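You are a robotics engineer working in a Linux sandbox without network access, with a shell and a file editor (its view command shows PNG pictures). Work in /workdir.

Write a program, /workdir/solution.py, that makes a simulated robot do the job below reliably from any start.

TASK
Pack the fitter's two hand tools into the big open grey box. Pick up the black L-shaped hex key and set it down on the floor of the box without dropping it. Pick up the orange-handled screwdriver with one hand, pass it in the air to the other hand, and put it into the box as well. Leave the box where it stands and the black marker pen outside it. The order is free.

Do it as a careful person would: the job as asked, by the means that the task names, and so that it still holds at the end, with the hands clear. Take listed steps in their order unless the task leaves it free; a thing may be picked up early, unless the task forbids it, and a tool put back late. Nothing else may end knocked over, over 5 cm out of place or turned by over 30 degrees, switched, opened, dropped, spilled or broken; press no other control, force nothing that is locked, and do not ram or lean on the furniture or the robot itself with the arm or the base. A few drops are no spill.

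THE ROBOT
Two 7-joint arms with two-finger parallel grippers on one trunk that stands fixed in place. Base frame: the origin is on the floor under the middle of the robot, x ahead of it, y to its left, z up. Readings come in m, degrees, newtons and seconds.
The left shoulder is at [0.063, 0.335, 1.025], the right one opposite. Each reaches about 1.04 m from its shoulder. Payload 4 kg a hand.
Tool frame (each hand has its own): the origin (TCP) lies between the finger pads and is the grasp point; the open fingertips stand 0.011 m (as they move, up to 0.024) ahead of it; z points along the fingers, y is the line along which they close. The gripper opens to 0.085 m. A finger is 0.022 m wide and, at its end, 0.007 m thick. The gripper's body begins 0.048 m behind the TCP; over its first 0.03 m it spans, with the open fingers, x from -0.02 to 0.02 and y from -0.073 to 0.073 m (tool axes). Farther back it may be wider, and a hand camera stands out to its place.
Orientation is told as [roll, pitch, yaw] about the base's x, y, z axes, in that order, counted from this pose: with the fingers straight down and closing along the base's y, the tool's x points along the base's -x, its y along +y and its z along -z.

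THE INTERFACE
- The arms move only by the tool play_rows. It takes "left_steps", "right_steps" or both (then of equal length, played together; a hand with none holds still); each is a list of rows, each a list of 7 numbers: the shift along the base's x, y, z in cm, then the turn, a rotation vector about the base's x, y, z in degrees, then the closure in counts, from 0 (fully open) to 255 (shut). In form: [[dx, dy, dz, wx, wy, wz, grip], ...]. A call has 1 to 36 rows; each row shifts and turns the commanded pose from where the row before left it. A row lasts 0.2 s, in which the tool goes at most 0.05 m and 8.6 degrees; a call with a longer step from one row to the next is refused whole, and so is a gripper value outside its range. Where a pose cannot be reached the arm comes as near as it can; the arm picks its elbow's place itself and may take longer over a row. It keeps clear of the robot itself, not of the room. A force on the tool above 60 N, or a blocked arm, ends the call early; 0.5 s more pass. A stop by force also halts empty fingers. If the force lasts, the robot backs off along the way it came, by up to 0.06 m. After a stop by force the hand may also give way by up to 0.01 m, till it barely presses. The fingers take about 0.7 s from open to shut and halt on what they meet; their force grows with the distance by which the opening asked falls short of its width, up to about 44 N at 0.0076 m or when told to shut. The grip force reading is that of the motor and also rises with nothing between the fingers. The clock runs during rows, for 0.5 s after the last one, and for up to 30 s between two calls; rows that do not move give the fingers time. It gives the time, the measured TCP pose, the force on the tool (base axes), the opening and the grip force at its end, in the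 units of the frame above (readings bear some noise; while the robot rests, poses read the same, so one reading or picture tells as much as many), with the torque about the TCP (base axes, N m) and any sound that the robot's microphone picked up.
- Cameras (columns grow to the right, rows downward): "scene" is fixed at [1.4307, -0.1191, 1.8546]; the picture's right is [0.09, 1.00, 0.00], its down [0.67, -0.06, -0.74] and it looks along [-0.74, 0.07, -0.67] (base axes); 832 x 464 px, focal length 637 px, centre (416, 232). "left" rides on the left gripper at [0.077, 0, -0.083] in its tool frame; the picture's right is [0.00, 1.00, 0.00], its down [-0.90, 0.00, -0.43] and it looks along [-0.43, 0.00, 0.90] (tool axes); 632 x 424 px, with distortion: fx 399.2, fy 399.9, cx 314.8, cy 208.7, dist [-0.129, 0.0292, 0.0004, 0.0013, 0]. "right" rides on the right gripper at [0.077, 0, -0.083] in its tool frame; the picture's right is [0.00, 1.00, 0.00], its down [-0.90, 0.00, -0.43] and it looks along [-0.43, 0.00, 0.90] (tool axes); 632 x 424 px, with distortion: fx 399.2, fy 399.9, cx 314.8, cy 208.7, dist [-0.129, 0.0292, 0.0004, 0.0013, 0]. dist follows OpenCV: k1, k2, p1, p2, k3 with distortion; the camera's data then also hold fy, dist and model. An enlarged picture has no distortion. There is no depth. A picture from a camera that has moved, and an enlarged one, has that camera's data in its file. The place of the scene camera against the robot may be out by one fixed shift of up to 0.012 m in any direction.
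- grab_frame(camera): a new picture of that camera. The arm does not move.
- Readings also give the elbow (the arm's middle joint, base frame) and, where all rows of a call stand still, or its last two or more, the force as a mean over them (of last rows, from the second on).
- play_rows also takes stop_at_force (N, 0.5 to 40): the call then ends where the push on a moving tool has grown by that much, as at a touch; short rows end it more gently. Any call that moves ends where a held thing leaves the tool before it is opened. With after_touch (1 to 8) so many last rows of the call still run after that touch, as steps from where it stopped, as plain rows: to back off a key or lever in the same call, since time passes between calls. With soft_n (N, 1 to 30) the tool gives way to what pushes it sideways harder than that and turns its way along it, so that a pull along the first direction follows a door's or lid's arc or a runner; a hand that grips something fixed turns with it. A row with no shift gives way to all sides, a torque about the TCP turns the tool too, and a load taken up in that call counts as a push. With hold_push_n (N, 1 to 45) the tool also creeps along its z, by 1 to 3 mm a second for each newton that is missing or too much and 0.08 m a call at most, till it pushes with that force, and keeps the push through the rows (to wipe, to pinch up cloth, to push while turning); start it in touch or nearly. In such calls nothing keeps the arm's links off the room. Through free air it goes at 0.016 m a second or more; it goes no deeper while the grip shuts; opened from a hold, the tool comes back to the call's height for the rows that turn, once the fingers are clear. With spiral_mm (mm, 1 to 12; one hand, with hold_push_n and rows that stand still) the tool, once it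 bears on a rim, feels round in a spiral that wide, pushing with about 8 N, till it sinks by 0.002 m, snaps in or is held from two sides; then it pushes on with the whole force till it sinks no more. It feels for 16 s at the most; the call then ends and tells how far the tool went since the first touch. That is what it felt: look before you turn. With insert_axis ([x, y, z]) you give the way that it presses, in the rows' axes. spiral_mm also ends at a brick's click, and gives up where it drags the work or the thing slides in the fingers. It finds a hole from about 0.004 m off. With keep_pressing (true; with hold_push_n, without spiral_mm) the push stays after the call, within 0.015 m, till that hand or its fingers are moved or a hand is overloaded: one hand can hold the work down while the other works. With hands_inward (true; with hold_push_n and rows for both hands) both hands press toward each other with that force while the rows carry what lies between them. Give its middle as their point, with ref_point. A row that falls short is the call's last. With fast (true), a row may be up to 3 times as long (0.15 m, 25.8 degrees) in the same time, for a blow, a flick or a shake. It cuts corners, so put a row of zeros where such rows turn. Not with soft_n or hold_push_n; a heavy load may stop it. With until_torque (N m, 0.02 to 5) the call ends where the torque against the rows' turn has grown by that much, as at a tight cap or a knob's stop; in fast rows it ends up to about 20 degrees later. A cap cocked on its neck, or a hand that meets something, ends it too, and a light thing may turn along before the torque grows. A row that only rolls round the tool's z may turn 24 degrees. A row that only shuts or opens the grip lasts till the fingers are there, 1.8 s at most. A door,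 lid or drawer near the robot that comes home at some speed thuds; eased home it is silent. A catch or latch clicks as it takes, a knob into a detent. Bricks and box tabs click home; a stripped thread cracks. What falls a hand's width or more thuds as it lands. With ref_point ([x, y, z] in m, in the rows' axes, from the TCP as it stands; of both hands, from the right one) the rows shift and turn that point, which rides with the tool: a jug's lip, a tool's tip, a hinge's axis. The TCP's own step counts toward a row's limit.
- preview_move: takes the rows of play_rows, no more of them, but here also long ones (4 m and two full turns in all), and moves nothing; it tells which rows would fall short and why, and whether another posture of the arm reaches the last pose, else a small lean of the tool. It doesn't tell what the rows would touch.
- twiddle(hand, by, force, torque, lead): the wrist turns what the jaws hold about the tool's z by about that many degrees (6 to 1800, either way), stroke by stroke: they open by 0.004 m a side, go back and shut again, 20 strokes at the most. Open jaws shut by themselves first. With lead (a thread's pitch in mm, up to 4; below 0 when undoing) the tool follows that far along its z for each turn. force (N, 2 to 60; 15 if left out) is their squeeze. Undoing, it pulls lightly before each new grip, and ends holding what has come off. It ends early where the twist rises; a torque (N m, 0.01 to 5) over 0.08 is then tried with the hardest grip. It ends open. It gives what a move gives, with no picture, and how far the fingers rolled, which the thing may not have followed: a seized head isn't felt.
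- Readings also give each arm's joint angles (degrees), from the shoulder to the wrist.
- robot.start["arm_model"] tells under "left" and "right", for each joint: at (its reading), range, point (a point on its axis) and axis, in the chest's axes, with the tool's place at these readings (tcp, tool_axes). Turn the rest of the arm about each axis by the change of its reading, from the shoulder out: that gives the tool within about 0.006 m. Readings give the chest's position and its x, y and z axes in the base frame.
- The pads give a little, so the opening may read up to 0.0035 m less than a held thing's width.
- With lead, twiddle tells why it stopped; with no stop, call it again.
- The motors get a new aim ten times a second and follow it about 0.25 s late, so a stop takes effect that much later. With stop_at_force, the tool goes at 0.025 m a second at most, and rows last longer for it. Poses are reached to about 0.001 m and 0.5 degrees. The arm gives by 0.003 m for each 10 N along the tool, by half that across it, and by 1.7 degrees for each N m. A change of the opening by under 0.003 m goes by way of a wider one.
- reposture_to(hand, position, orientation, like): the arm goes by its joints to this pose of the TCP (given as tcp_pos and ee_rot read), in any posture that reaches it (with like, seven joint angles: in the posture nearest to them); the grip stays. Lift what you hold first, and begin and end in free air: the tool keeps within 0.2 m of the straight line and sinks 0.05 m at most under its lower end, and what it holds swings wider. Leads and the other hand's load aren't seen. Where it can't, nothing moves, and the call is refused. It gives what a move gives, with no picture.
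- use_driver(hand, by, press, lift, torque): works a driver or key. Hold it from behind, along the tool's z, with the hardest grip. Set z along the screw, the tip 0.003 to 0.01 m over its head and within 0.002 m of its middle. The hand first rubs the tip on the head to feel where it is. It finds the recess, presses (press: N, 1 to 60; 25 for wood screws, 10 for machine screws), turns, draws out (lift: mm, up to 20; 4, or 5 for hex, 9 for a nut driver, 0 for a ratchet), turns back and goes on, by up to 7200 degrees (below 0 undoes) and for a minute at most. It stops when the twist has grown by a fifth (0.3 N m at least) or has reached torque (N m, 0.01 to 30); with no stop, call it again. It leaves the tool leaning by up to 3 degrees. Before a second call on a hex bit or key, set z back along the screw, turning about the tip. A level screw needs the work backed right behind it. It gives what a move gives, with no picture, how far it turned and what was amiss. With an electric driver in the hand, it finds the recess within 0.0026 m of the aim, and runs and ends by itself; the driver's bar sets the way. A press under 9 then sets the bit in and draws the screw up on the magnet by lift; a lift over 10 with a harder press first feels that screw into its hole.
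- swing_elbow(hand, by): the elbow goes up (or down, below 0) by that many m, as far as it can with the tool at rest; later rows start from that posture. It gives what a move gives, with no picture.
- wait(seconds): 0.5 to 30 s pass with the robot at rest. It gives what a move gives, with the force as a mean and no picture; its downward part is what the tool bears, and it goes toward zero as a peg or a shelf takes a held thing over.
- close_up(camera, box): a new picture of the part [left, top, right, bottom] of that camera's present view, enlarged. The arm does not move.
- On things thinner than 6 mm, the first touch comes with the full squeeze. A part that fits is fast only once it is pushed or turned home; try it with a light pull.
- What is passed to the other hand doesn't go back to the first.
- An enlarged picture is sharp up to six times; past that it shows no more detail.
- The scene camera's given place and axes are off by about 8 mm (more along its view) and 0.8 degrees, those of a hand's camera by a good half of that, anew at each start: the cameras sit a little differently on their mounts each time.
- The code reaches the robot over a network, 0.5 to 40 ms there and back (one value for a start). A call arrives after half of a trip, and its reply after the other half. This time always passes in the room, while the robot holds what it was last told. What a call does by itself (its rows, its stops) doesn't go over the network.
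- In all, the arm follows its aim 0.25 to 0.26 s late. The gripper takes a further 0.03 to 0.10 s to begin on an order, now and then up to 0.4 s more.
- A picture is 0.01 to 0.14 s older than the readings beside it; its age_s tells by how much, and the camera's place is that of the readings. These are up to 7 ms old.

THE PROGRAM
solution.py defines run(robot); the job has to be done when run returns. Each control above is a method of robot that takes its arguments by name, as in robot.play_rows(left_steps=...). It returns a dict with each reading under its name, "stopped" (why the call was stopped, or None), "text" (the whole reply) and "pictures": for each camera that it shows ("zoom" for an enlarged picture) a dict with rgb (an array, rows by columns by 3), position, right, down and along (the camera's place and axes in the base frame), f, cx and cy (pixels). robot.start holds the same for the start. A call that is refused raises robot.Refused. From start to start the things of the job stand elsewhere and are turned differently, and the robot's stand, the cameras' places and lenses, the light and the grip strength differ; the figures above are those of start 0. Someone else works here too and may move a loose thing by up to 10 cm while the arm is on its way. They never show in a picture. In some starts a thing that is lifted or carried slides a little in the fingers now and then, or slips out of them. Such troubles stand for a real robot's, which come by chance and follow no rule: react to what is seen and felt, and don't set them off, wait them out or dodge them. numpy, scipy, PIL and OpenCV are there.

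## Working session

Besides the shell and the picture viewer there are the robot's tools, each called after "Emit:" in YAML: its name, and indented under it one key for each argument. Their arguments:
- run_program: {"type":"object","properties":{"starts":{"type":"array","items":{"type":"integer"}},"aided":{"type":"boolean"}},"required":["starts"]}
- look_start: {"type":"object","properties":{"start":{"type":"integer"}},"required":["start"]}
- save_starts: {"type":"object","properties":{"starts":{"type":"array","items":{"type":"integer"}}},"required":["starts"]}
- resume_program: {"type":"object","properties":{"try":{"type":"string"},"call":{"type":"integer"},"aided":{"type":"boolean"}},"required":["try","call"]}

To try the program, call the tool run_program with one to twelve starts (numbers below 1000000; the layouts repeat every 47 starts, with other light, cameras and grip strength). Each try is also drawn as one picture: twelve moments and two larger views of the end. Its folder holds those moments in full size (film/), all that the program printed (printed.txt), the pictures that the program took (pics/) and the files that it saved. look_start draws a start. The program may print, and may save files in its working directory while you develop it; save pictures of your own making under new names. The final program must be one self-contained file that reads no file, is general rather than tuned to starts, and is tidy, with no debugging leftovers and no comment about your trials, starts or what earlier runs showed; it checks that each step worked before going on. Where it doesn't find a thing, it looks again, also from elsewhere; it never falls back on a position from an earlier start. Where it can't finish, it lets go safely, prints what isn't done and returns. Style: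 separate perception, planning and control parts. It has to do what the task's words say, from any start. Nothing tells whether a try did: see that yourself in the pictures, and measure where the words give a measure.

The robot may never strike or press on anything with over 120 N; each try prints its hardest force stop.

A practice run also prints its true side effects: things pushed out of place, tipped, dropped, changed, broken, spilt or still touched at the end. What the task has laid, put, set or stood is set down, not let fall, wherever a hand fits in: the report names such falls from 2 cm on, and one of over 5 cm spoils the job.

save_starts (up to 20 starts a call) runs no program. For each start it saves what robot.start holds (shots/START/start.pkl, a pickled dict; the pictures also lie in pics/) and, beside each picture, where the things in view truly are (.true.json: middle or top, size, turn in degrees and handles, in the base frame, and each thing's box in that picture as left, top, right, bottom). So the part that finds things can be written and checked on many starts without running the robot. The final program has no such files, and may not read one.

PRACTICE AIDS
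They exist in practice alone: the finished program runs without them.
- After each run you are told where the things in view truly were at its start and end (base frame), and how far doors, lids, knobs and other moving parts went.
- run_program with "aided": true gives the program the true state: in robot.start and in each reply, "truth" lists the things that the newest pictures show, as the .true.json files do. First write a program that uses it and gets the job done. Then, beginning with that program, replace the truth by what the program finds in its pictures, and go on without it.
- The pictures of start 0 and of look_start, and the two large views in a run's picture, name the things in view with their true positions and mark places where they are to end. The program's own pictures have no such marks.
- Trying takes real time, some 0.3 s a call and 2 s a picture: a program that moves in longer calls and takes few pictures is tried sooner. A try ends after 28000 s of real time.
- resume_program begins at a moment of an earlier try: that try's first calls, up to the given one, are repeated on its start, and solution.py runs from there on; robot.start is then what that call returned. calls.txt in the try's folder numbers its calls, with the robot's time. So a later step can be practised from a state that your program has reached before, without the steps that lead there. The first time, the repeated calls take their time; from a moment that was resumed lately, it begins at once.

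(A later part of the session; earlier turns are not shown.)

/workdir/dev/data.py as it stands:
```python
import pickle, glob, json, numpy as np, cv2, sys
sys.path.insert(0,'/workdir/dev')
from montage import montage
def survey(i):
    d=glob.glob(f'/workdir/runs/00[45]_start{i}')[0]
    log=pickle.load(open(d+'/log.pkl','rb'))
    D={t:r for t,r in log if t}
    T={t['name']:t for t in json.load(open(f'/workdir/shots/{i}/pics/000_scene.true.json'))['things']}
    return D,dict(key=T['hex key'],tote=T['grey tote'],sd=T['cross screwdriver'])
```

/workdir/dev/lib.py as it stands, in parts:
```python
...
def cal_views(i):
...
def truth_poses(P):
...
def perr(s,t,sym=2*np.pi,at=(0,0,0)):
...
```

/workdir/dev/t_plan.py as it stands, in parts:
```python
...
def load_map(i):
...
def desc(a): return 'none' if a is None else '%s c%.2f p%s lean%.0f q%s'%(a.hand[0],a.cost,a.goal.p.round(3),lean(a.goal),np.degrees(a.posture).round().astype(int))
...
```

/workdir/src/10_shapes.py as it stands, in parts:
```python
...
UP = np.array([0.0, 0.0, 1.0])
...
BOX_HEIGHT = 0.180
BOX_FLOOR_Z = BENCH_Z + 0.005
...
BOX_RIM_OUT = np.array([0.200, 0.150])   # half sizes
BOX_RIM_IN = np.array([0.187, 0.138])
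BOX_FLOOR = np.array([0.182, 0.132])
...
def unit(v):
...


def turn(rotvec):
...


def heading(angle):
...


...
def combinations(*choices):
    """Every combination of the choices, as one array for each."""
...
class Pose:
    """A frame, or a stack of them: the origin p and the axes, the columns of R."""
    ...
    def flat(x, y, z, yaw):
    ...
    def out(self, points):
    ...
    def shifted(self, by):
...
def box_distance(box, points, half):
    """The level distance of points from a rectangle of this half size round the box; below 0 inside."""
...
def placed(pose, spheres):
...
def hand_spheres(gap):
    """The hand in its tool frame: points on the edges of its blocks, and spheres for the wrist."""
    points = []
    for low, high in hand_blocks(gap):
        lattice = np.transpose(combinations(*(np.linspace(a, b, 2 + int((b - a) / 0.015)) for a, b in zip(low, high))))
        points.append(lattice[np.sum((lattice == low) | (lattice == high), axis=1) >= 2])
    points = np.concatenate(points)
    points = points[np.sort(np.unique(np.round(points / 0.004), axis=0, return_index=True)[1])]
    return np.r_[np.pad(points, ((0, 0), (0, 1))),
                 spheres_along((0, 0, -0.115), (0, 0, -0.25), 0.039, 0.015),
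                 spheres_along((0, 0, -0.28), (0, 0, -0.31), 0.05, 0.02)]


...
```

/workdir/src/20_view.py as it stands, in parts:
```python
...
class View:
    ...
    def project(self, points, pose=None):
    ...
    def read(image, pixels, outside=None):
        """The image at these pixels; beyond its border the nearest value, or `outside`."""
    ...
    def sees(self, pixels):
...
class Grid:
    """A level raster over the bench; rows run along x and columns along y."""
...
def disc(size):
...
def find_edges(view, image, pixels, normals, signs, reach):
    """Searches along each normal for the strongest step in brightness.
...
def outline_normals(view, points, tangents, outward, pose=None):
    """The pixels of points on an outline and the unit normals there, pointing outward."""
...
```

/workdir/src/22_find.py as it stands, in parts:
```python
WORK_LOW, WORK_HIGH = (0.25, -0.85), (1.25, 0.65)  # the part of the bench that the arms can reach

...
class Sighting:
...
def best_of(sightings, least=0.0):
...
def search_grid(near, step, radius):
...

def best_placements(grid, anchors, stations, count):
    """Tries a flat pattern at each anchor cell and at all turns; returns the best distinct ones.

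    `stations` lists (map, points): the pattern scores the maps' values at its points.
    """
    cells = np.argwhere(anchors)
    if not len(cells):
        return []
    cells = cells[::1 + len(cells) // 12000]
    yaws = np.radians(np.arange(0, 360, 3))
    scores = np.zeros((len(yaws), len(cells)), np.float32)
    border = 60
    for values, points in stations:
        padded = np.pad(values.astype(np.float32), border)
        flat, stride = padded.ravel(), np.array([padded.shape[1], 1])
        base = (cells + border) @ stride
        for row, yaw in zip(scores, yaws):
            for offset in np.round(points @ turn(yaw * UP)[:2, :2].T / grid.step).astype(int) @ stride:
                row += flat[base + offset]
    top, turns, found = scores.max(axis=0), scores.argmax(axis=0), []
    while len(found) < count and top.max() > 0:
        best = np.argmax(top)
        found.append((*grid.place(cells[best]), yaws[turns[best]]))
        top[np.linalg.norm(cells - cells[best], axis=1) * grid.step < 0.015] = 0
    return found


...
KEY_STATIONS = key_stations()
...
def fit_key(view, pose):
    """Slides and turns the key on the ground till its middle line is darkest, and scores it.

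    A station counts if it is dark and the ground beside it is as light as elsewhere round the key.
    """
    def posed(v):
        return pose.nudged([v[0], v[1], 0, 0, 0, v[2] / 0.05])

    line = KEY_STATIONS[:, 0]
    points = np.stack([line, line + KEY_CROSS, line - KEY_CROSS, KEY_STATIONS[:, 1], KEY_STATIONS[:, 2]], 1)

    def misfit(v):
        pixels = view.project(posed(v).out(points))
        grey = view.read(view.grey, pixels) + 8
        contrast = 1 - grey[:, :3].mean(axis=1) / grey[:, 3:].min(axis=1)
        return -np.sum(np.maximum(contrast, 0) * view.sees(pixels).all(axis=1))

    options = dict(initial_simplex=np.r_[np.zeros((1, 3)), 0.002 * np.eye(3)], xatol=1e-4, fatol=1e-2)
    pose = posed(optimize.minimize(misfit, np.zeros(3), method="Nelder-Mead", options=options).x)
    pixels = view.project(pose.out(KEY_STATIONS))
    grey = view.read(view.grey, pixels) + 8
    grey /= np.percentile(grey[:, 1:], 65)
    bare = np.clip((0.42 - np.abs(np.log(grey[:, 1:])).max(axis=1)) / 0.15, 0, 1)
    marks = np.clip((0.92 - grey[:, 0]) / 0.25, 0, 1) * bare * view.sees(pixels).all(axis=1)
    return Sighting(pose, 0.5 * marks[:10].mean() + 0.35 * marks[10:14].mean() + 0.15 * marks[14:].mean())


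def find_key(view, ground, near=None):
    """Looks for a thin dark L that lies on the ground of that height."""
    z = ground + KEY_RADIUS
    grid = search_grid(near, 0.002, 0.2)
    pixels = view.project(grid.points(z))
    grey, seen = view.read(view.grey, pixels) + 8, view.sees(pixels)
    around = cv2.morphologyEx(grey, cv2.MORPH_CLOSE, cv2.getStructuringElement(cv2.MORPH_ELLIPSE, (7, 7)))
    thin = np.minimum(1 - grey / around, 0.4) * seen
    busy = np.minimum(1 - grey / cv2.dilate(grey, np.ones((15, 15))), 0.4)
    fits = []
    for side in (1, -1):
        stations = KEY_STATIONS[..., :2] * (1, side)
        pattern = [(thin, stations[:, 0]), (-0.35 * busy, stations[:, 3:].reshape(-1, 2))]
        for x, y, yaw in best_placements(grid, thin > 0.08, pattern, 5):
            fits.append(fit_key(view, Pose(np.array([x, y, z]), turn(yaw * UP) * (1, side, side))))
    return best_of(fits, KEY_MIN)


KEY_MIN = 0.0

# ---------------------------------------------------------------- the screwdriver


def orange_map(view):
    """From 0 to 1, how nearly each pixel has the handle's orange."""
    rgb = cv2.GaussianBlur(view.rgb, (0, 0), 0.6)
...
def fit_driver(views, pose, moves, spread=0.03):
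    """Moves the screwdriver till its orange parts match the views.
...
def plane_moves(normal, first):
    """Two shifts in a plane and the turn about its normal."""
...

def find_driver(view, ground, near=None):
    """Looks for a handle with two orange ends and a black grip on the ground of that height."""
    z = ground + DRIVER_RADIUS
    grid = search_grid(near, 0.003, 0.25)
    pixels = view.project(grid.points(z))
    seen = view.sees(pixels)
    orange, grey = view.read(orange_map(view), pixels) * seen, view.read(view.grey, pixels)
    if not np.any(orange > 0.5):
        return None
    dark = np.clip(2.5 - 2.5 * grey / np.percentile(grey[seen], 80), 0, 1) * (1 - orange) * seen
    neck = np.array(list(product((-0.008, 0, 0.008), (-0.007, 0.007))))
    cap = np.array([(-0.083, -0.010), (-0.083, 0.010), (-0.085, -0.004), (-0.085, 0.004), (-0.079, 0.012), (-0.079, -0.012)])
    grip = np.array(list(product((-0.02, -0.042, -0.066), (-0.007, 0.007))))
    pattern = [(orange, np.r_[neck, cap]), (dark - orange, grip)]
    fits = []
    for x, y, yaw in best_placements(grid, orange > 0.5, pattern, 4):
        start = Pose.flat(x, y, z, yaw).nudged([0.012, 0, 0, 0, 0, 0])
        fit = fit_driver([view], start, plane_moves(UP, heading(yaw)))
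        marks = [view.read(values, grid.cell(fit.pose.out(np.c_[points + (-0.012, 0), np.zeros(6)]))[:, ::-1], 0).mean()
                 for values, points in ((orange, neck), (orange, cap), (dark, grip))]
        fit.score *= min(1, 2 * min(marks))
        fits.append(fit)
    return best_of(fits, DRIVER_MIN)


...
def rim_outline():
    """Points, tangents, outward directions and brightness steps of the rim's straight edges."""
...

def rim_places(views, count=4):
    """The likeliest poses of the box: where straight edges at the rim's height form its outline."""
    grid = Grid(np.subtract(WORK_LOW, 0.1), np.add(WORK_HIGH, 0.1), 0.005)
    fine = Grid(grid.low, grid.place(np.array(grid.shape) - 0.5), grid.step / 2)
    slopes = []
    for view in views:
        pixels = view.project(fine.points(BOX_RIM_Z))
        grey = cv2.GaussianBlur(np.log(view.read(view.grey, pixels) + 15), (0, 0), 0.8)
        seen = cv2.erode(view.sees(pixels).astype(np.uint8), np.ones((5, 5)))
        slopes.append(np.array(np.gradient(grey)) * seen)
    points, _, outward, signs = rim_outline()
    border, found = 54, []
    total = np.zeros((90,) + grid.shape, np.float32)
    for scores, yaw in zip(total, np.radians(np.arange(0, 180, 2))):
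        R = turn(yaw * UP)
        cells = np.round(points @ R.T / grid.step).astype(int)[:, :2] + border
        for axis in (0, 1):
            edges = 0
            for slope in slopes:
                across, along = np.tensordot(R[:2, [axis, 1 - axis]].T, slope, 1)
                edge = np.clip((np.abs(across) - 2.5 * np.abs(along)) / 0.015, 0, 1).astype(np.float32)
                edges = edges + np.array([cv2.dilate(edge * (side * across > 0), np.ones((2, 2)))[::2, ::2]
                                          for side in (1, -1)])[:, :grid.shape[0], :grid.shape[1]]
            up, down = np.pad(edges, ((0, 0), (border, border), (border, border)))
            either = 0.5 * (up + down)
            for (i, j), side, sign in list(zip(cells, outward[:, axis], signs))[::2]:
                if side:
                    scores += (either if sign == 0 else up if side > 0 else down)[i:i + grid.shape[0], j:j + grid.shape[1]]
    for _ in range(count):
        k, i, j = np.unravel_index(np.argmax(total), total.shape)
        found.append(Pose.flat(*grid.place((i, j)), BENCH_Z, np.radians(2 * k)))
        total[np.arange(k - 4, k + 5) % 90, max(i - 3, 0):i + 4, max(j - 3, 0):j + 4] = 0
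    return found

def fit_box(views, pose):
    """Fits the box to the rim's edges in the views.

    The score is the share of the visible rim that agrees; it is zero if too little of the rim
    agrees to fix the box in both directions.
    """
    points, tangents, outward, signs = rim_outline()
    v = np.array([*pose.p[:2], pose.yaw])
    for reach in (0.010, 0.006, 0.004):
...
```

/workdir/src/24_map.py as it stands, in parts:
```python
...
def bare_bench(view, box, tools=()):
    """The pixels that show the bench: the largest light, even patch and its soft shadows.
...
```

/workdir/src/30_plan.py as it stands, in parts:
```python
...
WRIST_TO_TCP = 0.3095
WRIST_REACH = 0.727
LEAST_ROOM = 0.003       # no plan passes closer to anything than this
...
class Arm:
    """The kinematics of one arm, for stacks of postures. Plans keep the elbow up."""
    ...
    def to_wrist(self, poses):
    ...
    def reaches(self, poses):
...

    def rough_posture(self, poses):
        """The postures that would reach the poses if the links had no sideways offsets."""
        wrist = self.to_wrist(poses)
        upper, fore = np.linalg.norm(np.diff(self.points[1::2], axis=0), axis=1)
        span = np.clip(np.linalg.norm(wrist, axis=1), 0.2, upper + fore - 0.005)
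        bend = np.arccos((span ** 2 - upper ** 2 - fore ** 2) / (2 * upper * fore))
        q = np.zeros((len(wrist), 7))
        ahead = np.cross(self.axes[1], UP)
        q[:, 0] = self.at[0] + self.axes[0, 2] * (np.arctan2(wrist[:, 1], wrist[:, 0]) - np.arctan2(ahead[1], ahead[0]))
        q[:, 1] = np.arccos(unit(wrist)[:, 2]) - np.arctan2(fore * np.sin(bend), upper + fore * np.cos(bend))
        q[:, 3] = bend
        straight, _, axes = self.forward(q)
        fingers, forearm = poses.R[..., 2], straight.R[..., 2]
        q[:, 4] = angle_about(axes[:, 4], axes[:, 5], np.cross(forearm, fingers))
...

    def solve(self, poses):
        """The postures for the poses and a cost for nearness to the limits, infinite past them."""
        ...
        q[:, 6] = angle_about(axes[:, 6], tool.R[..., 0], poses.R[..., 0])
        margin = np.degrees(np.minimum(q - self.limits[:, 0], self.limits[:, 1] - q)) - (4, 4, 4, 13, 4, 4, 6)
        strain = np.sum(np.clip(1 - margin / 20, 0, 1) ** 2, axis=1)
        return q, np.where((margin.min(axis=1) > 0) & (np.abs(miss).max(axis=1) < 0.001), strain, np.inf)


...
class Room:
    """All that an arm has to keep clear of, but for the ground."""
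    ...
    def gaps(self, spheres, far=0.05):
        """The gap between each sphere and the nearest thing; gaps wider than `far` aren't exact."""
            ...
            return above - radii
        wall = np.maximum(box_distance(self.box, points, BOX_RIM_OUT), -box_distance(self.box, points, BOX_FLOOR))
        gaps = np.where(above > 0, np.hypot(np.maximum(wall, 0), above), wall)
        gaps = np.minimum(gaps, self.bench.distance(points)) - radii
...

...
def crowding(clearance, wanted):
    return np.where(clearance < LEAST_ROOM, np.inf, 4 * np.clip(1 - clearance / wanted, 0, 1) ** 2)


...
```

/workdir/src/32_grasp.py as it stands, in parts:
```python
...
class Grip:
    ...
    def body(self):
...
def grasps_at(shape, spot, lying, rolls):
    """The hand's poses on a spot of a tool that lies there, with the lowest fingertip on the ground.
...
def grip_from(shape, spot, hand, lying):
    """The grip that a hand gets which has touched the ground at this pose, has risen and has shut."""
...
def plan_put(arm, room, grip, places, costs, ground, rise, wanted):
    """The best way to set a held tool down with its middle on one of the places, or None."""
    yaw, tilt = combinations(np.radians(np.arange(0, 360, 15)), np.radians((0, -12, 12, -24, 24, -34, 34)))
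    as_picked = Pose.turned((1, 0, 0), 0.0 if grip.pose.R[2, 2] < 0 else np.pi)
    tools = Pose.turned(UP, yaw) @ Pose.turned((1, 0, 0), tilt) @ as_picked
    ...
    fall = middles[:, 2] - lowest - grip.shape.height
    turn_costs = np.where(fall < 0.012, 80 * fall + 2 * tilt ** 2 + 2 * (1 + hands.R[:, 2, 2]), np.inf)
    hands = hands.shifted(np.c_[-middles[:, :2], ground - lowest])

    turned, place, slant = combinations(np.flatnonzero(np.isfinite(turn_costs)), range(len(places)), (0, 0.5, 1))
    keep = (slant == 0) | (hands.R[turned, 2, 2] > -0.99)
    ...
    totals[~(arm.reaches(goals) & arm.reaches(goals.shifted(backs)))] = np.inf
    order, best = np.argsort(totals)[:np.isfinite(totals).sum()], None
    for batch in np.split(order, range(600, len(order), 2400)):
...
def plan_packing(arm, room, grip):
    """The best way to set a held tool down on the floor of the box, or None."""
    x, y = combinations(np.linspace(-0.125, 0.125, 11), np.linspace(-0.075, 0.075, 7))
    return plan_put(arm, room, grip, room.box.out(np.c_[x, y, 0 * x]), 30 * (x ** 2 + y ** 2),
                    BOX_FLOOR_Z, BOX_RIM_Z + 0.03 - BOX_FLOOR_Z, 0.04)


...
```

```bash
cd /workdir; python - <<'E'
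s=open('/workdir/src/30_plan.py').read()
s=s.replace("WRIST_REACH = 0.727","WRIST_REACH = 0.7325")
s=s.replace("""- (4, 4, 4, 13, 4, 4, 6)""","""- (4, 4, 4, 6, 4, 4, 6)""")
s=s.replace("""strain = np.sum(np.clip(1 - margin / 20, 0, 1) ** 2, axis=1)""","""strain = np.sum(np.clip(1 - margin / (20, 20, 20, 30, 20, 20, 20), 0, 1) ** 2, axis=1)""")
s=s.replace("""        span = np.clip(np.linalg.norm(wrist, axis=1), 0.2, upper + fore - 0.005)""","""        span = np.clip(np.linalg.norm(wrist, axis=1), 0.2, upper + fore - 0.002)""")
s=s.replace("""        wall = np.maximum(box_distance(self.box, points, BOX_RIM_OUT), -box_distance(self.box, points, BOX_FLOOR))
""","""        inner = BOX_RIM_IN + np.minimum(above, 0)[..., None] / BOX_HEIGHT * (BOX_RIM_IN - BOX_FLOOR)
        wall = np.maximum(box_distance(self.box, points, BOX_RIM_OUT), -box_distance(self.box, points, inner))
""")
s=s.replace("""    return np.where(clearance < LEAST_ROOM, np.inf, 4 * np.clip(1 - clearance / wanted, 0, 1) ** 2)""",
"""    \"\"\"The cost of passing closer to things than wanted.\"\"\"
    return np.where(clearance < LEAST_ROOM, np.inf, wanted / np.clip(clearance, LEAST_ROOM, wanted) - 1)""")
s=s.replace("""    def rough_posture""","""    def pull_into_reach(self, poses):
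        \"\"\"The level shifts toward the shoulder that bring the poses just within reach.\"\"\"
        wrist = self.to_wrist(poses)
        level = np.sqrt(np.maximum((WRIST_REACH - 1e-4) ** 2 - wrist[:, 2:] ** 2, 0))
        wrist[:, 2] = 0
        return np.minimum(level - np.linalg.norm(wrist, axis=1, keepdims=True), 0) * unit(wrist)

    def rough_posture""")
open('/workdir/src/30_plan.py','w').write(s)
s=open('/workdir/src/10_shapes.py').read()
s=s.replace("(0, 0, -0.25), 0.039, 0.015)","(0, 0, -0.25), 0.038, 0.012)")
open('/workdir/src/10_shapes.py','w').write(s)
s=open('/workdir/src/32_grasp.py').read()
old=s[s.index("    turned, place, slant = combinations"):s.index("    order, best = np.argsort")]
new='''    turned, place, slant = combinations(np.flatnonzero(np.isfinite(turn_costs)), range(len(places)), (0, 0.5))
    keep = (slant == 0) | (hands.R[turned, 2, 2] > -0.99)
    turned, place, slant = turned[keep], place[keep], slant[keep]
    goals = hands[turned].shifted(places[place] * (1, 1, 0))
    pulls = arm.pull_into_reach(goals)
    goals = goals.shifted(pulls)
    backs = rise * (UP + slant[:, None] * (goals.R[..., 2] / goals.R[:, 2:, 2] - UP))
    totals = turn_costs[turned] + costs[place] + 0.05 * slant
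    totals[(np.linalg.norm(pulls, axis=1) > 0.025) | ~arm.reaches(goals.shifted(backs))] = np.inf
'''
s=s.replace(old,new)
s=s.replace("(0, -12, 12, -24, 24, -34, 34)))\n    as_picked","(0, -10, 10, -20, 20, -28, 28, -35, 35)))\n    as_picked")
s=s.replace("np.where(fall < 0.012,","np.where(fall < 0.014,")
s=s.replace("30 * (x ** 2 + y ** 2)","20 * (x ** 2 + y ** 2)")
open('/workdir/src/32_grasp.py','w').write(s)
E
cat > dev/t_far.py <<'E'
__name__='x'; exec(open('/workdir/dev/t_plan.py').read())
for i in (14,15,8,11):
    D,_=survey(i); V,P=cal_views(i); T=truth_poses(P); M=load_map(i); arm=Arm(D['start'],'left'); room=Room(M,T['tote'])
    print('==',i,T['tote'].p[:2],np.degrees(T['tote'].yaw).round())
    for shape,spot,lying in ((KEY,KEY.spots[0],T['key']),(DRIVER,DRIVER.spots[1],T['sd'])):
        H,c=grasps_at(shape,spot,lying,(0,))
        for k in (0,1,2,3,4,5,6,7,11,13):
            g=grip_from(shape,spot,H[k],lying); t=time.time(); p=plan_packing(arm,room,g)
            if p: 
                q=arm.solve(p.goal[None])[0]; b=placed(p.goal,g.body); gp=room.gaps(b)
                print(shape.name,k,round(c[k],2),desc(p),'clear %.1f z%.2f q4 %.0f fall %.1f'%(1000*gp.min(),g.body[gp.argmin(),2],np.degrees(q[0,3]),1000*((p.goal@g.pose).out(shape.middle)[2]-BOX_FLOOR_Z-shape.height)),round(time.time()-t,1))
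            else: print(shape.name,k,None)
    if i==15: break
E
python dev/t_far.py
```

```text
== 14 [0.939 0.25 ] 89.0
hex key 0 0.0 l c4.70 p[0.967 0.301 0.831] lean35 q[ 2 55  0 31  2 59 87] clear 11.6 z-0.22 q4 10 fall 6.9 0.2
hex key 1 0.13 l c5.93 p[0.963 0.352 0.832] lean37 q[ 6 56  0 30 18 62 76] clear 8.9 z-0.22 q4 10 fall 6.9 0.6
hex key 2 0.13 l c4.20 p[0.943 0.302 0.844] lean30 q[  0  60   0  16  -3  74 -63] clear 15.2 z-0.19 q4 10 fall 12.7 0.1
hex key 3 0.53 l c12.40 p[0.95  0.223 0.844] lean36 q[ -1  57   0  25 -19  67 -95] clear 13.1 z-0.21 q4 10 fall 12.7 0.9
hex key 4 0.53 l c3.59 p[0.972 0.302 0.844] lean36 q[  2  54   0  31   0  59 -53] clear 18.9 z-0.21 q4 10 fall 12.7 0.2
hex key 5 None
hex key 6 1.18 l c3.15 p[0.977 0.322 0.837] lean37 q[  1  54   0  34   2  55 -20] clear 15.0 z-0.22 q4 10 fall 4.7 0.3
hex key 7 0.0 l c4.70 p[0.967 0.301 0.831] lean35 q[  2  55   0  31   2  59 -93] clear 11.6 z-0.22 q4 10 fall 6.9 0.1
hex key 11 0.53 l c3.64 p[0.971 0.294 0.844] lean36 q[ 4 54  0 31  4 59 47] clear 18.4 z-0.21 q4 10 fall 12.7 0.2
hex key 13 1.18 l c3.10 p[0.977 0.3   0.837] lean37 q[ 2 54  0 34  0 55 16] clear 14.9 z-0.22 q4 10 fall 4.7 0.3
screwdriver 0 0.2 l c4.08 p[0.967 0.308 0.837] lean35 q[  2  55   0  29   1  61 -92] clear 15.4 z-0.22 q4 10 fall 10.0 0.2
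screwdriver 1 0.33 l c4.46 p[0.963 0.259 0.839] lean37 q[ -2  55   0  30 -15  61 -81] clear 13.5 z-0.22 q4 10 fall 9.9 0.3
screwdriver 2 0.33 l c4.02 p[0.972 0.28  0.839] lean37 q[  0  54   0  32  -7  57 -63] clear 15.5 z-0.22 q4 10 fall 9.9 0.2
screwdriver 3 0.73 l c6.15 p[0.98  0.257 0.839] lean42 q[ -4  53   0  38 -22  53 -86] clear 11.0 z-0.23 q4 10 fall 9.8 0.7
screwdriver 4 0.73 l c3.80 p[0.966 0.247 0.839] lean36 q[ 2 54  0 31 -8 59 66] clear 14.5 z-0.22 q4 10 fall 8.3 0.2
screwdriver 5 None
screwdriver 6 None
screwdriver 7 0.2 l c4.08 p[0.967 0.308 0.837] lean35 q[ 2 55  0 29  1 61 88] clear 15.4 z-0.22 q4 10 fall 10.0 0.2
screwdriver 11 0.73 l c4.60 p[0.966 0.328 0.839] lean36 q[ -5  55   0  30 -12  61  74] clear 11.5 z0.08 q4 10 fall 8.3 0.5
screwdriver 13 None
== 15 [0.968 0.081] 5.0
hex key 0 0.0 l c4.90 p[0.941 0.135 0.831] lean35 q[17 56  0 29 11 62 71] clear 11.6 z-0.22 q4 10 fall 6.9 0.1
hex key 1 0.13 l c13.69 p[0.904 0.076 0.844] lean30 q[  14   60    0   15   -5   75 -101] clear 9.4 z-0.12 q4 10 fall 12.7 0.3
hex key 2 0.13 l c3.81 p[0.921 0.127 0.833] lean30 q[14 59  0 19  3 72 63] clear 14.9 z-0.21 q4 10 fall 5.6 0.1
hex key 3 0.53 l c6.25 p[0.925 0.055 0.844] lean36 q[  13   55    0   30  -10   61 -110] clear 12.7 z-0.21 q4 10 fall 12.7 0.4
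hex key 4 0.53 l c3.15 p[0.916 0.104 0.834] lean31 q[12 59  0 20 -6 71 53] clear 15.2 z-0.21 q4 10 fall 4.0 0.1
hex key 5 1.18 l c10.41 p[0.936 0.032 0.844] lean44 q[  8  52   0  40 -30  53 -92] clear 11.7 z-0.23 q4 10 fall 12.7 0.7
hex key 6 1.18 l c2.39 p[0.935 0.085 0.833] lean37 q[  9  55   0  32 -16  59  43] clear 17.4 z-0.22 q4 10 fall 1.8 0.2
hex key 7 0.0 l c10.90 p[0.897 0.043 0.831] lean35 q[  9  59   0  23 -21  70 -52] clear 4.2 z-0.21 q4 10 fall 6.9 0.1
hex key 11 0.53 l c3.14 p[0.916 0.106 0.842] lean31 q[12 59  0 18 -6 73 53] clear 18.5 z-0.19 q4 10 fall 9.2 0.1
hex key 13 1.18 l c2.31 p[0.95  0.111 0.837] lean37 q[13 54  0 34 -3 55 21] clear 20.2 z-0.22 q4 10 fall 4.7 0.2
screwdriver 0 None
screwdriver 1 None
screwdriver 2 None
screwdriver 3 None
screwdriver 4 None
screwdriver 5 None
screwdriver 6 None
screwdriver 7 0.2 l c5.26 p[0.943 0.144 0.837] lean35 q[16 56  0 28 10 63 72] clear 10.5 z-0.12 q4 10 fall 10.0 0.1
screwdriver 11 0.73 l c3.66 p[0.924 0.132 0.837] lean31 q[15 59  0 19  4 71 35] clear 14.7 z-0.12 q4 10 fall 6.2 0.2
screwdriver 13 1.38 l c2.55 p[0.949 0.103 0.834] lean37 q[13 54  0 34 -2 55 21] clear 16.8 z-0.23 q4 10 fall 2.7 0.2
```

```bash
cd /workdir; python - <<'E'
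s=open('/workdir/src/22_find.py').read()
old=s[s.index('    pixels = view.project(pose.out(KEY_STATIONS))'):s.index('# ---------------------------------------------------------------- the screwdriver')]
new='''    pixels = view.project(pose.out(KEY_STATIONS))
    grey = view.read(view.grey, pixels) + 8
    dark = np.clip((0.9 - grey[:, 0] / grey[:, 1:3].min(axis=1)) / 0.22, 0, 1)
    plain = np.clip((0.45 - np.abs(np.log(grey / np.percentile(grey[:, 1:], 65)))) / 0.15, 0, 1)
    sides = np.minimum(plain[:, 1:3], plain[:, 3:])
    marks = dark * (0.75 * sides.max(axis=1) + 0.25 * sides.min(axis=1)) * view.sees(pixels[:, :3]).all(axis=1)
    marks[-2:] *= np.clip((grey[-2:, 1:4].min(axis=1) / grey[-2:, 0] - 1.1) / 0.2, 0, 1)
    return Sighting(pose, 0.5 * marks[:10].mean() + 0.35 * marks[10:14].mean() + 0.15 * marks[14:].mean())


def find_key(view, box, near=None):
    """Looks for a thin dark L that lies on the bare bench or on the floor of the box."""
    grid = search_grid(near, 0.002, 0.2)
    points = grid.points(BENCH_Z + KEY_RADIUS)
    pixels = view.project(points)
    grey, seen = view.read(view.grey, pixels) + 8, view.sees(pixels)
    ground = cv2.dilate(view.read(bare_bench(view, box).astype(np.uint8), pixels, 0), disc(13)) > 0
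    ground |= (box_distance(box, points, BOX_FLOOR) < 0) & seen_through_opening(view, box, points)
    thin = np.minimum(1 - grey / cv2.morphologyEx(grey, cv2.MORPH_CLOSE, disc(7)), 0.4) * (seen & ground)
    busy = np.minimum(1 - grey / cv2.dilate(grey, np.ones((15, 15))), 0.4)
    fits = []
    for side in (1, -1):
        stations = KEY_STATIONS[..., :2] * (1, side)
        pattern = [(thin, stations[:, 0]), (-0.2 * busy, stations[:, 3:].reshape(-1, 2))]
        for x, y, yaw in best_placements(grid, thin > 0.08, pattern, 4):
            start = Pose(np.array([x, y, BENCH_Z + KEY_RADIUS]), turn(yaw * UP) * (1, side, side))
            fits.append(fit_key(view, onto_ground(view, box, start, KEY)))
    return best_of(fits, KEY_MIN)


KEY_MIN = 0.0

'''
s=s.replace(old,new)
s=s.replace('''def best_placements''','''def ground_under(box, point):
    return BOX_FLOOR_Z if box_distance(box, point, BOX_RIM_OUT) < -0.01 else BENCH_Z


def onto_ground(view, box, pose, shape):
    """A tool's pose, moved along the line of sight to the height at which it would lie there."""
    sight = pose.out(shape.middle) - view.pose.p
    return pose.shifted(sight / sight[2] * (ground_under(box, pose.out(shape.middle)) + shape.height - pose.p[2]))


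def seen_through_opening(view, box, points):
    sight = points - view.pose.p
    return box_distance(box, view.pose.p + sight / sight[..., 2:] * min(BOX_RIM_Z - view.pose.p[2], 0), BOX_RIM_IN) < 0


def best_placements''')
s=s.replace('''def find_driver(view, ground, near=None):
    """Looks for a handle with two orange ends and a black grip on the ground of that height."""
    z = ground + DRIVER_RADIUS
''','''def find_driver(view, box, near=None):
    """Looks for a handle with two orange ends and a black grip, on the bench or in the box."""
    z = BENCH_Z + DRIVER_RADIUS
''')
s=s.replace('''        fit = fit_driver([view], start, plane_moves(UP, heading(yaw)))
''','''        fit = fit_driver([view], onto_ground(view, box, start, DRIVER), plane_moves(UP, heading(yaw)))
''')
s=s.replace('''def rim_places(views, count=4):
    """The likeliest poses of the box: where straight edges at the rim's height form its outline."""
    grid = Grid(np.subtract(WORK_LOW, 0.1), np.add(WORK_HIGH, 0.1), 0.005)
    fine = Grid(grid.low, grid.place(np.array(grid.shape) - 0.5), grid.step / 2)
    slopes = []
    for view in views:
        pixels = view.project(fine.points(BOX_RIM_Z))
        grey = cv2.GaussianBlur(np.log(view.read(view.grey, pixels) + 15), (0, 0), 0.8)
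        seen = cv2.erode(view.sees(pixels).astype(np.uint8), np.ones((5, 5)))
        slopes.append(np.array(np.gradient(grey)) * seen)
''','''def rim_places(view, near, count=4):
    """The likeliest poses of the box: where straight edges at the rim's height form its outline."""
    grid = search_grid(near, 0.005, 0.4)
    fine = Grid(grid.low, grid.place(np.array(grid.shape) - 0.5), grid.step / 2)
    pixels = view.project(fine.points(BOX_RIM_Z))
    grey = cv2.GaussianBlur(np.log(view.read(view.grey, pixels) + 15), (0, 0), 0.8)
    slope = np.array(np.gradient(grey)) * cv2.erode(view.sees(pixels).astype(np.uint8), np.ones((5, 5)))
''')
s=s.replace('''            edges = 0
            for slope in slopes:
                across, along = np.tensordot(R[:2, [axis, 1 - axis]].T, slope, 1)
                edge = np.clip((np.abs(across) - 2.5 * np.abs(along)) / 0.015, 0, 1).astype(np.float32)
                edges = edges + np.array([cv2.dilate(edge * (side * across > 0), np.ones((2, 2)))[::2, ::2]
                                          for side in (1, -1)])[:, :grid.shape[0], :grid.shape[1]]
            up, down = np.pad(edges, ((0, 0), (border, border), (border, border)))
''','''            across, along = np.tensordot(R[:2, [axis, 1 - axis]].T, slope, 1)
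            edge = np.clip((np.abs(across) - 2.5 * np.abs(along)) / 0.015, 0, 1).astype(np.float32)
            up, down = (np.pad(cv2.dilate(edge * (side * across > 0), np.ones((2, 2)))[::2, ::2], border)
                        for side in (1, -1))
''')
s=s[:s.index('def fit_box')]+'''def fit_box(view, pose):
    """Fits the box to the rim's edges. The score tells how much of the rim, seen or not, agrees."""
    points, tangents, outward, signs = rim_outline()
    v = np.array([*pose.p[:2], pose.yaw])
    scale = view.focal[0] / np.linalg.norm(pose.p + BOX_HEIGHT * UP - view.pose.p)
    for reach in (0.010, 0.006, 0.004):
        pose = Pose.flat(v[0], v[1], BENCH_Z, v[2])
        pixels, normals = outline_normals(view, pose.out(points), tangents @ pose.R.T, outward @ pose.R.T)
        found, strength = find_edges(view, np.log(view.grey + 15), pixels, normals, signs, max(2, round(reach * scale)))
        seen = view.sees(pixels)
        clear = seen & (strength > 0.008)

        def misfit(v):
            at = view.project(Pose.flat(v[0], v[1], BENCH_Z, v[2]).out(points))
            return np.sum((at - found) * normals, axis=1) * clear / scale

        fit = optimize.least_squares(misfit, v, loss="cauchy", f_scale=0.0015, x_scale=(1, 1, 5))
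        v = fit.x
    agree = clear & (np.abs(fit.fun) < 0.0025)
    fixed = min(agree[outward[:, axis] != 0].sum() for axis in (0, 1)) >= 20
    return Sighting(Pose.flat(v[0], v[1], BENCH_Z, v[2]), fixed * agree.sum() / max(seen.sum(), 0.6 * len(seen)))


def find_box(view, near=None):
    return best_of((fit_box(view, pose) for pose in rim_places(view, near)), BOX_MIN)


BOX_MIN = -1
'''
s=s.replace('WORK_LOW, WORK_HIGH = (0.25, -0.85), (1.25, 0.65)','WORK_LOW, WORK_HIGH = (0.25, -0.8), (1.3, 0.65)')
open('/workdir/src/22_find.py','w').write(s)
E
cat > dev/t_find.py <<'E'
exec(open('/workdir/dev/lib.py').read())
import time
what=sys.argv[1]
for i in range(20):
    V,P=cal_views(i); T=truth_poses(P); t=time.time()
    if what=='key': o=[perr(find_key(V[k],T['tote']),T['key'],at=(.04,0,0)) for k in ('rstart','ra','rb','rc','rd','ltote')]
    if what=='sd': o=[perr(find_driver(V[k],T['tote']),T['sd'],at=(-.05,0,0)) for k in ('rstart','ra','rb','rc','rd','ltote')]
    if what=='box': o=[perr(find_box(V[k],n),T['tote'],np.pi) for k,n in (('scene0',None),('scene',T['tote'].p),('lstart',None),('ltote',None))]
    print('%2d'%i,' '.join('%-21s'%x for x in o),round(time.time()-t,1))
E
python dev/t_find.py key > dev/o1.txt & python dev/t_find.py box; wait; cat dev/o1.txt
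```

```text
 0 -17.5,9.6,0.3(0.85)   WRONG(0.79)           -2.7,-3.0,-0.1(0.85)  0.5,2.5,-0.1(0.97)    8.0
 1 6.0,-4.0,0.2(0.96)    4.7,1.6,0.0(0.79)     WRONG(0.57)           1.2,0.3,0.5(1.00)     6.8
 2 -3.0,17.7,-0.6(0.88)  -3.0,17.7,-0.6(0.88)  WRONG(0.62)           -0.2,1.6,-0.2(0.97)   8.0
 3 -3.1,10.6,-1.4(0.98)  -3.2,10.7,-1.5(0.97)  -1.7,-0.2,-0.2(0.63)  -0.8,-1.1,-0.3(0.99)  8.5
 4 8.0,4.2,0.4(0.94)     8.1,4.3,0.4(0.93)     -1.8,-0.1,0.2(1.00)   0.2,0.3,0.3(1.00)     8.0
 5 -16.1,3.5,0.2(0.78)   -13.3,3.7,0.6(0.68)   WRONG(0.49)           -1.4,-1.7,0.0(1.00)   7.3
 6 -1.9,-3.4,-0.2(0.87)  -1.6,-3.3,-0.1(0.77)  WRONG(0.62)           1.4,-2.9,-0.1(1.00)   7.8
 7 -8.6,8.3,0.8(0.97)    -8.8,9.0,0.6(0.90)    WRONG(0.62)           -0.4,3.2,0.4(0.99)    7.0
 8 WRONG(0.73)           WRONG(0.70)           WRONG(0.50)           -0.2,0.3,-0.0(0.98)   6.7
 9 -8.5,5.3,-0.3(0.79)   -8.2,4.8,-0.2(0.75)   WRONG(0.63)           WRONG(0.60)           7.2
10 -1.9,19.9,-2.3(0.90)  -1.9,19.7,-2.4(0.92)  WRONG(0.55)           0.9,3.3,-0.4(1.00)    7.8
11 -12.8,-9.9,0.6(0.78)  -12.7,-10.0,0.6(0.81) WRONG(0.00)           2.7,-2.7,-0.5(0.98)   8.0
12 2.9,9.9,0.0(0.65)     -0.2,22.4,0.4(0.65)   -0.5,-0.9,0.2(0.69)   0.6,-0.5,0.1(0.99)    6.6
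13 -0.9,8.7,0.3(0.99)    -0.7,8.7,0.3(0.94)    WRONG(0.50)           0.4,-3.0,0.3(1.00)    6.8
14 WRONG(0.69)           WRONG(0.70)           WRONG(0.46)           -2.1,3.5,-0.1(0.99)   6.3
15 0.7,0.7,-1.2(0.92)    7.7,1.2,-1.2(0.84)    WRONG(0.38)           2.2,0.1,-0.4(0.92)    7.5
16 -24.3,-10.4,1.0(0.92) -24.6,-4.3,0.9(0.78)  WRONG(0.59)           -2.0,0.5,-0.5(1.00)   6.8
17 5.4,-9.0,0.4(0.64)    9.3,-9.6,0.2(0.63)    WRONG(0.47)           2.8,-0.9,-0.3(1.00)   7.5
18 -20.7,10.9,1.0(0.79)  -20.7,10.8,0.9(0.83)  WRONG(0.49)           0.5,2.2,-0.1(0.99)    8.4
19 -28.5,2.9,-0.4(0.74)  -28.5,-5.8,0.4(0.77)  -2.9,-0.8,-0.0(0.58)  -0.1,-0.8,0.0(0.93)   8.6
 0 1.3,-0.1,-0.2(0.94)   -0.8,-3.4,-0.2(0.93)  -0.8,-3.6,0.4(0.88)   WRONG(0.75)           -0.7,-3.0,0.4(0.94)   WRONG(0.51)           4.6
 1 -5.4,0.4,0.2(0.90)    -0.7,-0.6,0.6(0.90)   -0.4,-1.6,0.7(0.92)   -0.2,-0.8,0.1(0.90)   -0.7,0.1,0.2(0.92)    WRONG(0.08)           3.8
 2 -4.7,-0.8,0.1(1.00)   2.0,-1.6,-0.1(1.00)   2.5,-2.1,0.8(0.80)    2.6,-3.1,1.6(0.90)    2.0,-1.0,0.2(1.00)    none                  3.2
 3 -0.4,-0.0,0.5(1.00)   0.8,-1.4,0.6(1.00)    1.2,-0.8,1.4(0.70)    1.8,-1.7,0.2(1.00)    0.6,-0.7,0.4(1.00)    WRONG(0.09)           3.0
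 4 -5.7,2.6,-0.2(1.00)   4.2,-1.6,-0.6(1.00)   3.9,-1.9,-0.1(1.00)   WRONG(0.64)           4.3,-0.5,-0.4(1.00)   none                  3.0
 5 -3.7,0.7,0.0(1.00)    1.1,-2.0,0.1(1.00)    2.5,-2.0,-0.0(1.00)   2.8,-2.2,-0.3(1.00)   1.5,-0.8,0.2(1.00)    -16.6,4.6,-0.2(0.40)  4.0
 6 -5.2,-0.2,-0.4(1.00)  0.6,1.8,-0.2(1.00)    0.9,1.1,-0.3(1.00)    1.3,2.5,0.1(1.00)     0.6,2.8,-0.2(1.00)    none                  3.8
 7 1.3,1.9,0.2(1.00)     -1.6,-3.8,1.0(1.00)   -0.8,-4.7,0.3(0.60)   WRONG(0.71)           -0.8,-2.8,0.6(1.00)   WRONG(0.53)           4.8
 8 -0.6,1.1,0.0(1.00)    -0.7,-1.5,0.4(1.00)   WRONG(0.59)           -0.1,-2.6,0.6(0.75)   -0.5,-1.4,0.2(1.00)   WRONG(0.55)           4.7
 9 -2.7,-2.0,0.2(1.00)   0.3,3.0,0.5(1.00)     0.7,2.5,0.4(1.00)     1.2,3.0,0.7(1.00)     0.7,3.5,0.4(1.00)     -1.9,3.6,0.2(0.99)    3.9
10 -2.3,-0.3,-0.3(1.00)  0.9,0.0,-0.1(1.00)    WRONG(0.55)           WRONG(0.65)           1.4,0.4,-0.5(1.00)    WRONG(0.54)           4.0
11 2.1,-0.8,0.3(1.00)    -1.2,0.6,0.4(1.00)    -0.2,-0.9,1.2(0.60)   -0.5,1.4,0.2(1.00)    -1.0,1.3,0.6(1.00)    WRONG(0.58)           3.9
12 -0.6,-0.2,-0.8(0.92)  0.1,2.1,-0.1(0.91)    0.4,1.3,-0.3(0.92)    WRONG(0.70)           0.7,4.2,-0.3(0.92)    WRONG(0.02)           3.7
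13 -0.5,1.6,0.2(1.00)    -1.0,0.4,0.4(1.00)    -1.3,-0.3,0.0(0.99)   WRONG(0.51)           -0.3,1.0,0.4(1.00)    WRONG(0.34)           3.6
14 -1.6,-1.7,-0.5(0.85)  WRONG(0.52)           WRONG(0.56)           WRONG(0.45)           1.2,-0.9,0.2(0.63)    WRONG(0.76)           3.4
15 3.1,-0.6,0.3(0.95)    -2.6,0.5,0.3(0.94)    -1.7,-0.2,0.1(0.96)   -1.2,-0.8,0.5(0.96)   -2.1,1.5,0.4(0.95)    WRONG(0.38)           3.8
16 -0.9,-1.1,0.0(0.92)   -0.3,2.1,0.3(0.91)    0.4,0.9,0.3(0.95)     -3.6,-12.4,-4.3(0.43) 0.8,3.1,0.1(0.84)     WRONG(0.28)           3.2
17 -2.7,0.9,0.4(1.00)    -2.7,-2.8,0.9(1.00)   WRONG(0.36)           WRONG(0.25)           -1.3,-0.8,0.7(1.00)   WRONG(0.45)           3.6
18 -1.6,-1.2,-0.1(1.00)  2.0,0.3,0.4(1.00)     2.5,-0.3,0.6(0.60)    2.0,0.8,0.4(1.00)     2.4,0.1,0.3(1.00)     WRONG(0.49)           3.8
19 -1.0,-1.8,0.4(1.00)   1.6,0.7,0.1(1.00)     WRONG(0.55)           WRONG(0.64)           2.2,0.2,0.5(1.00)     WRONG(0.66)           4.1
```

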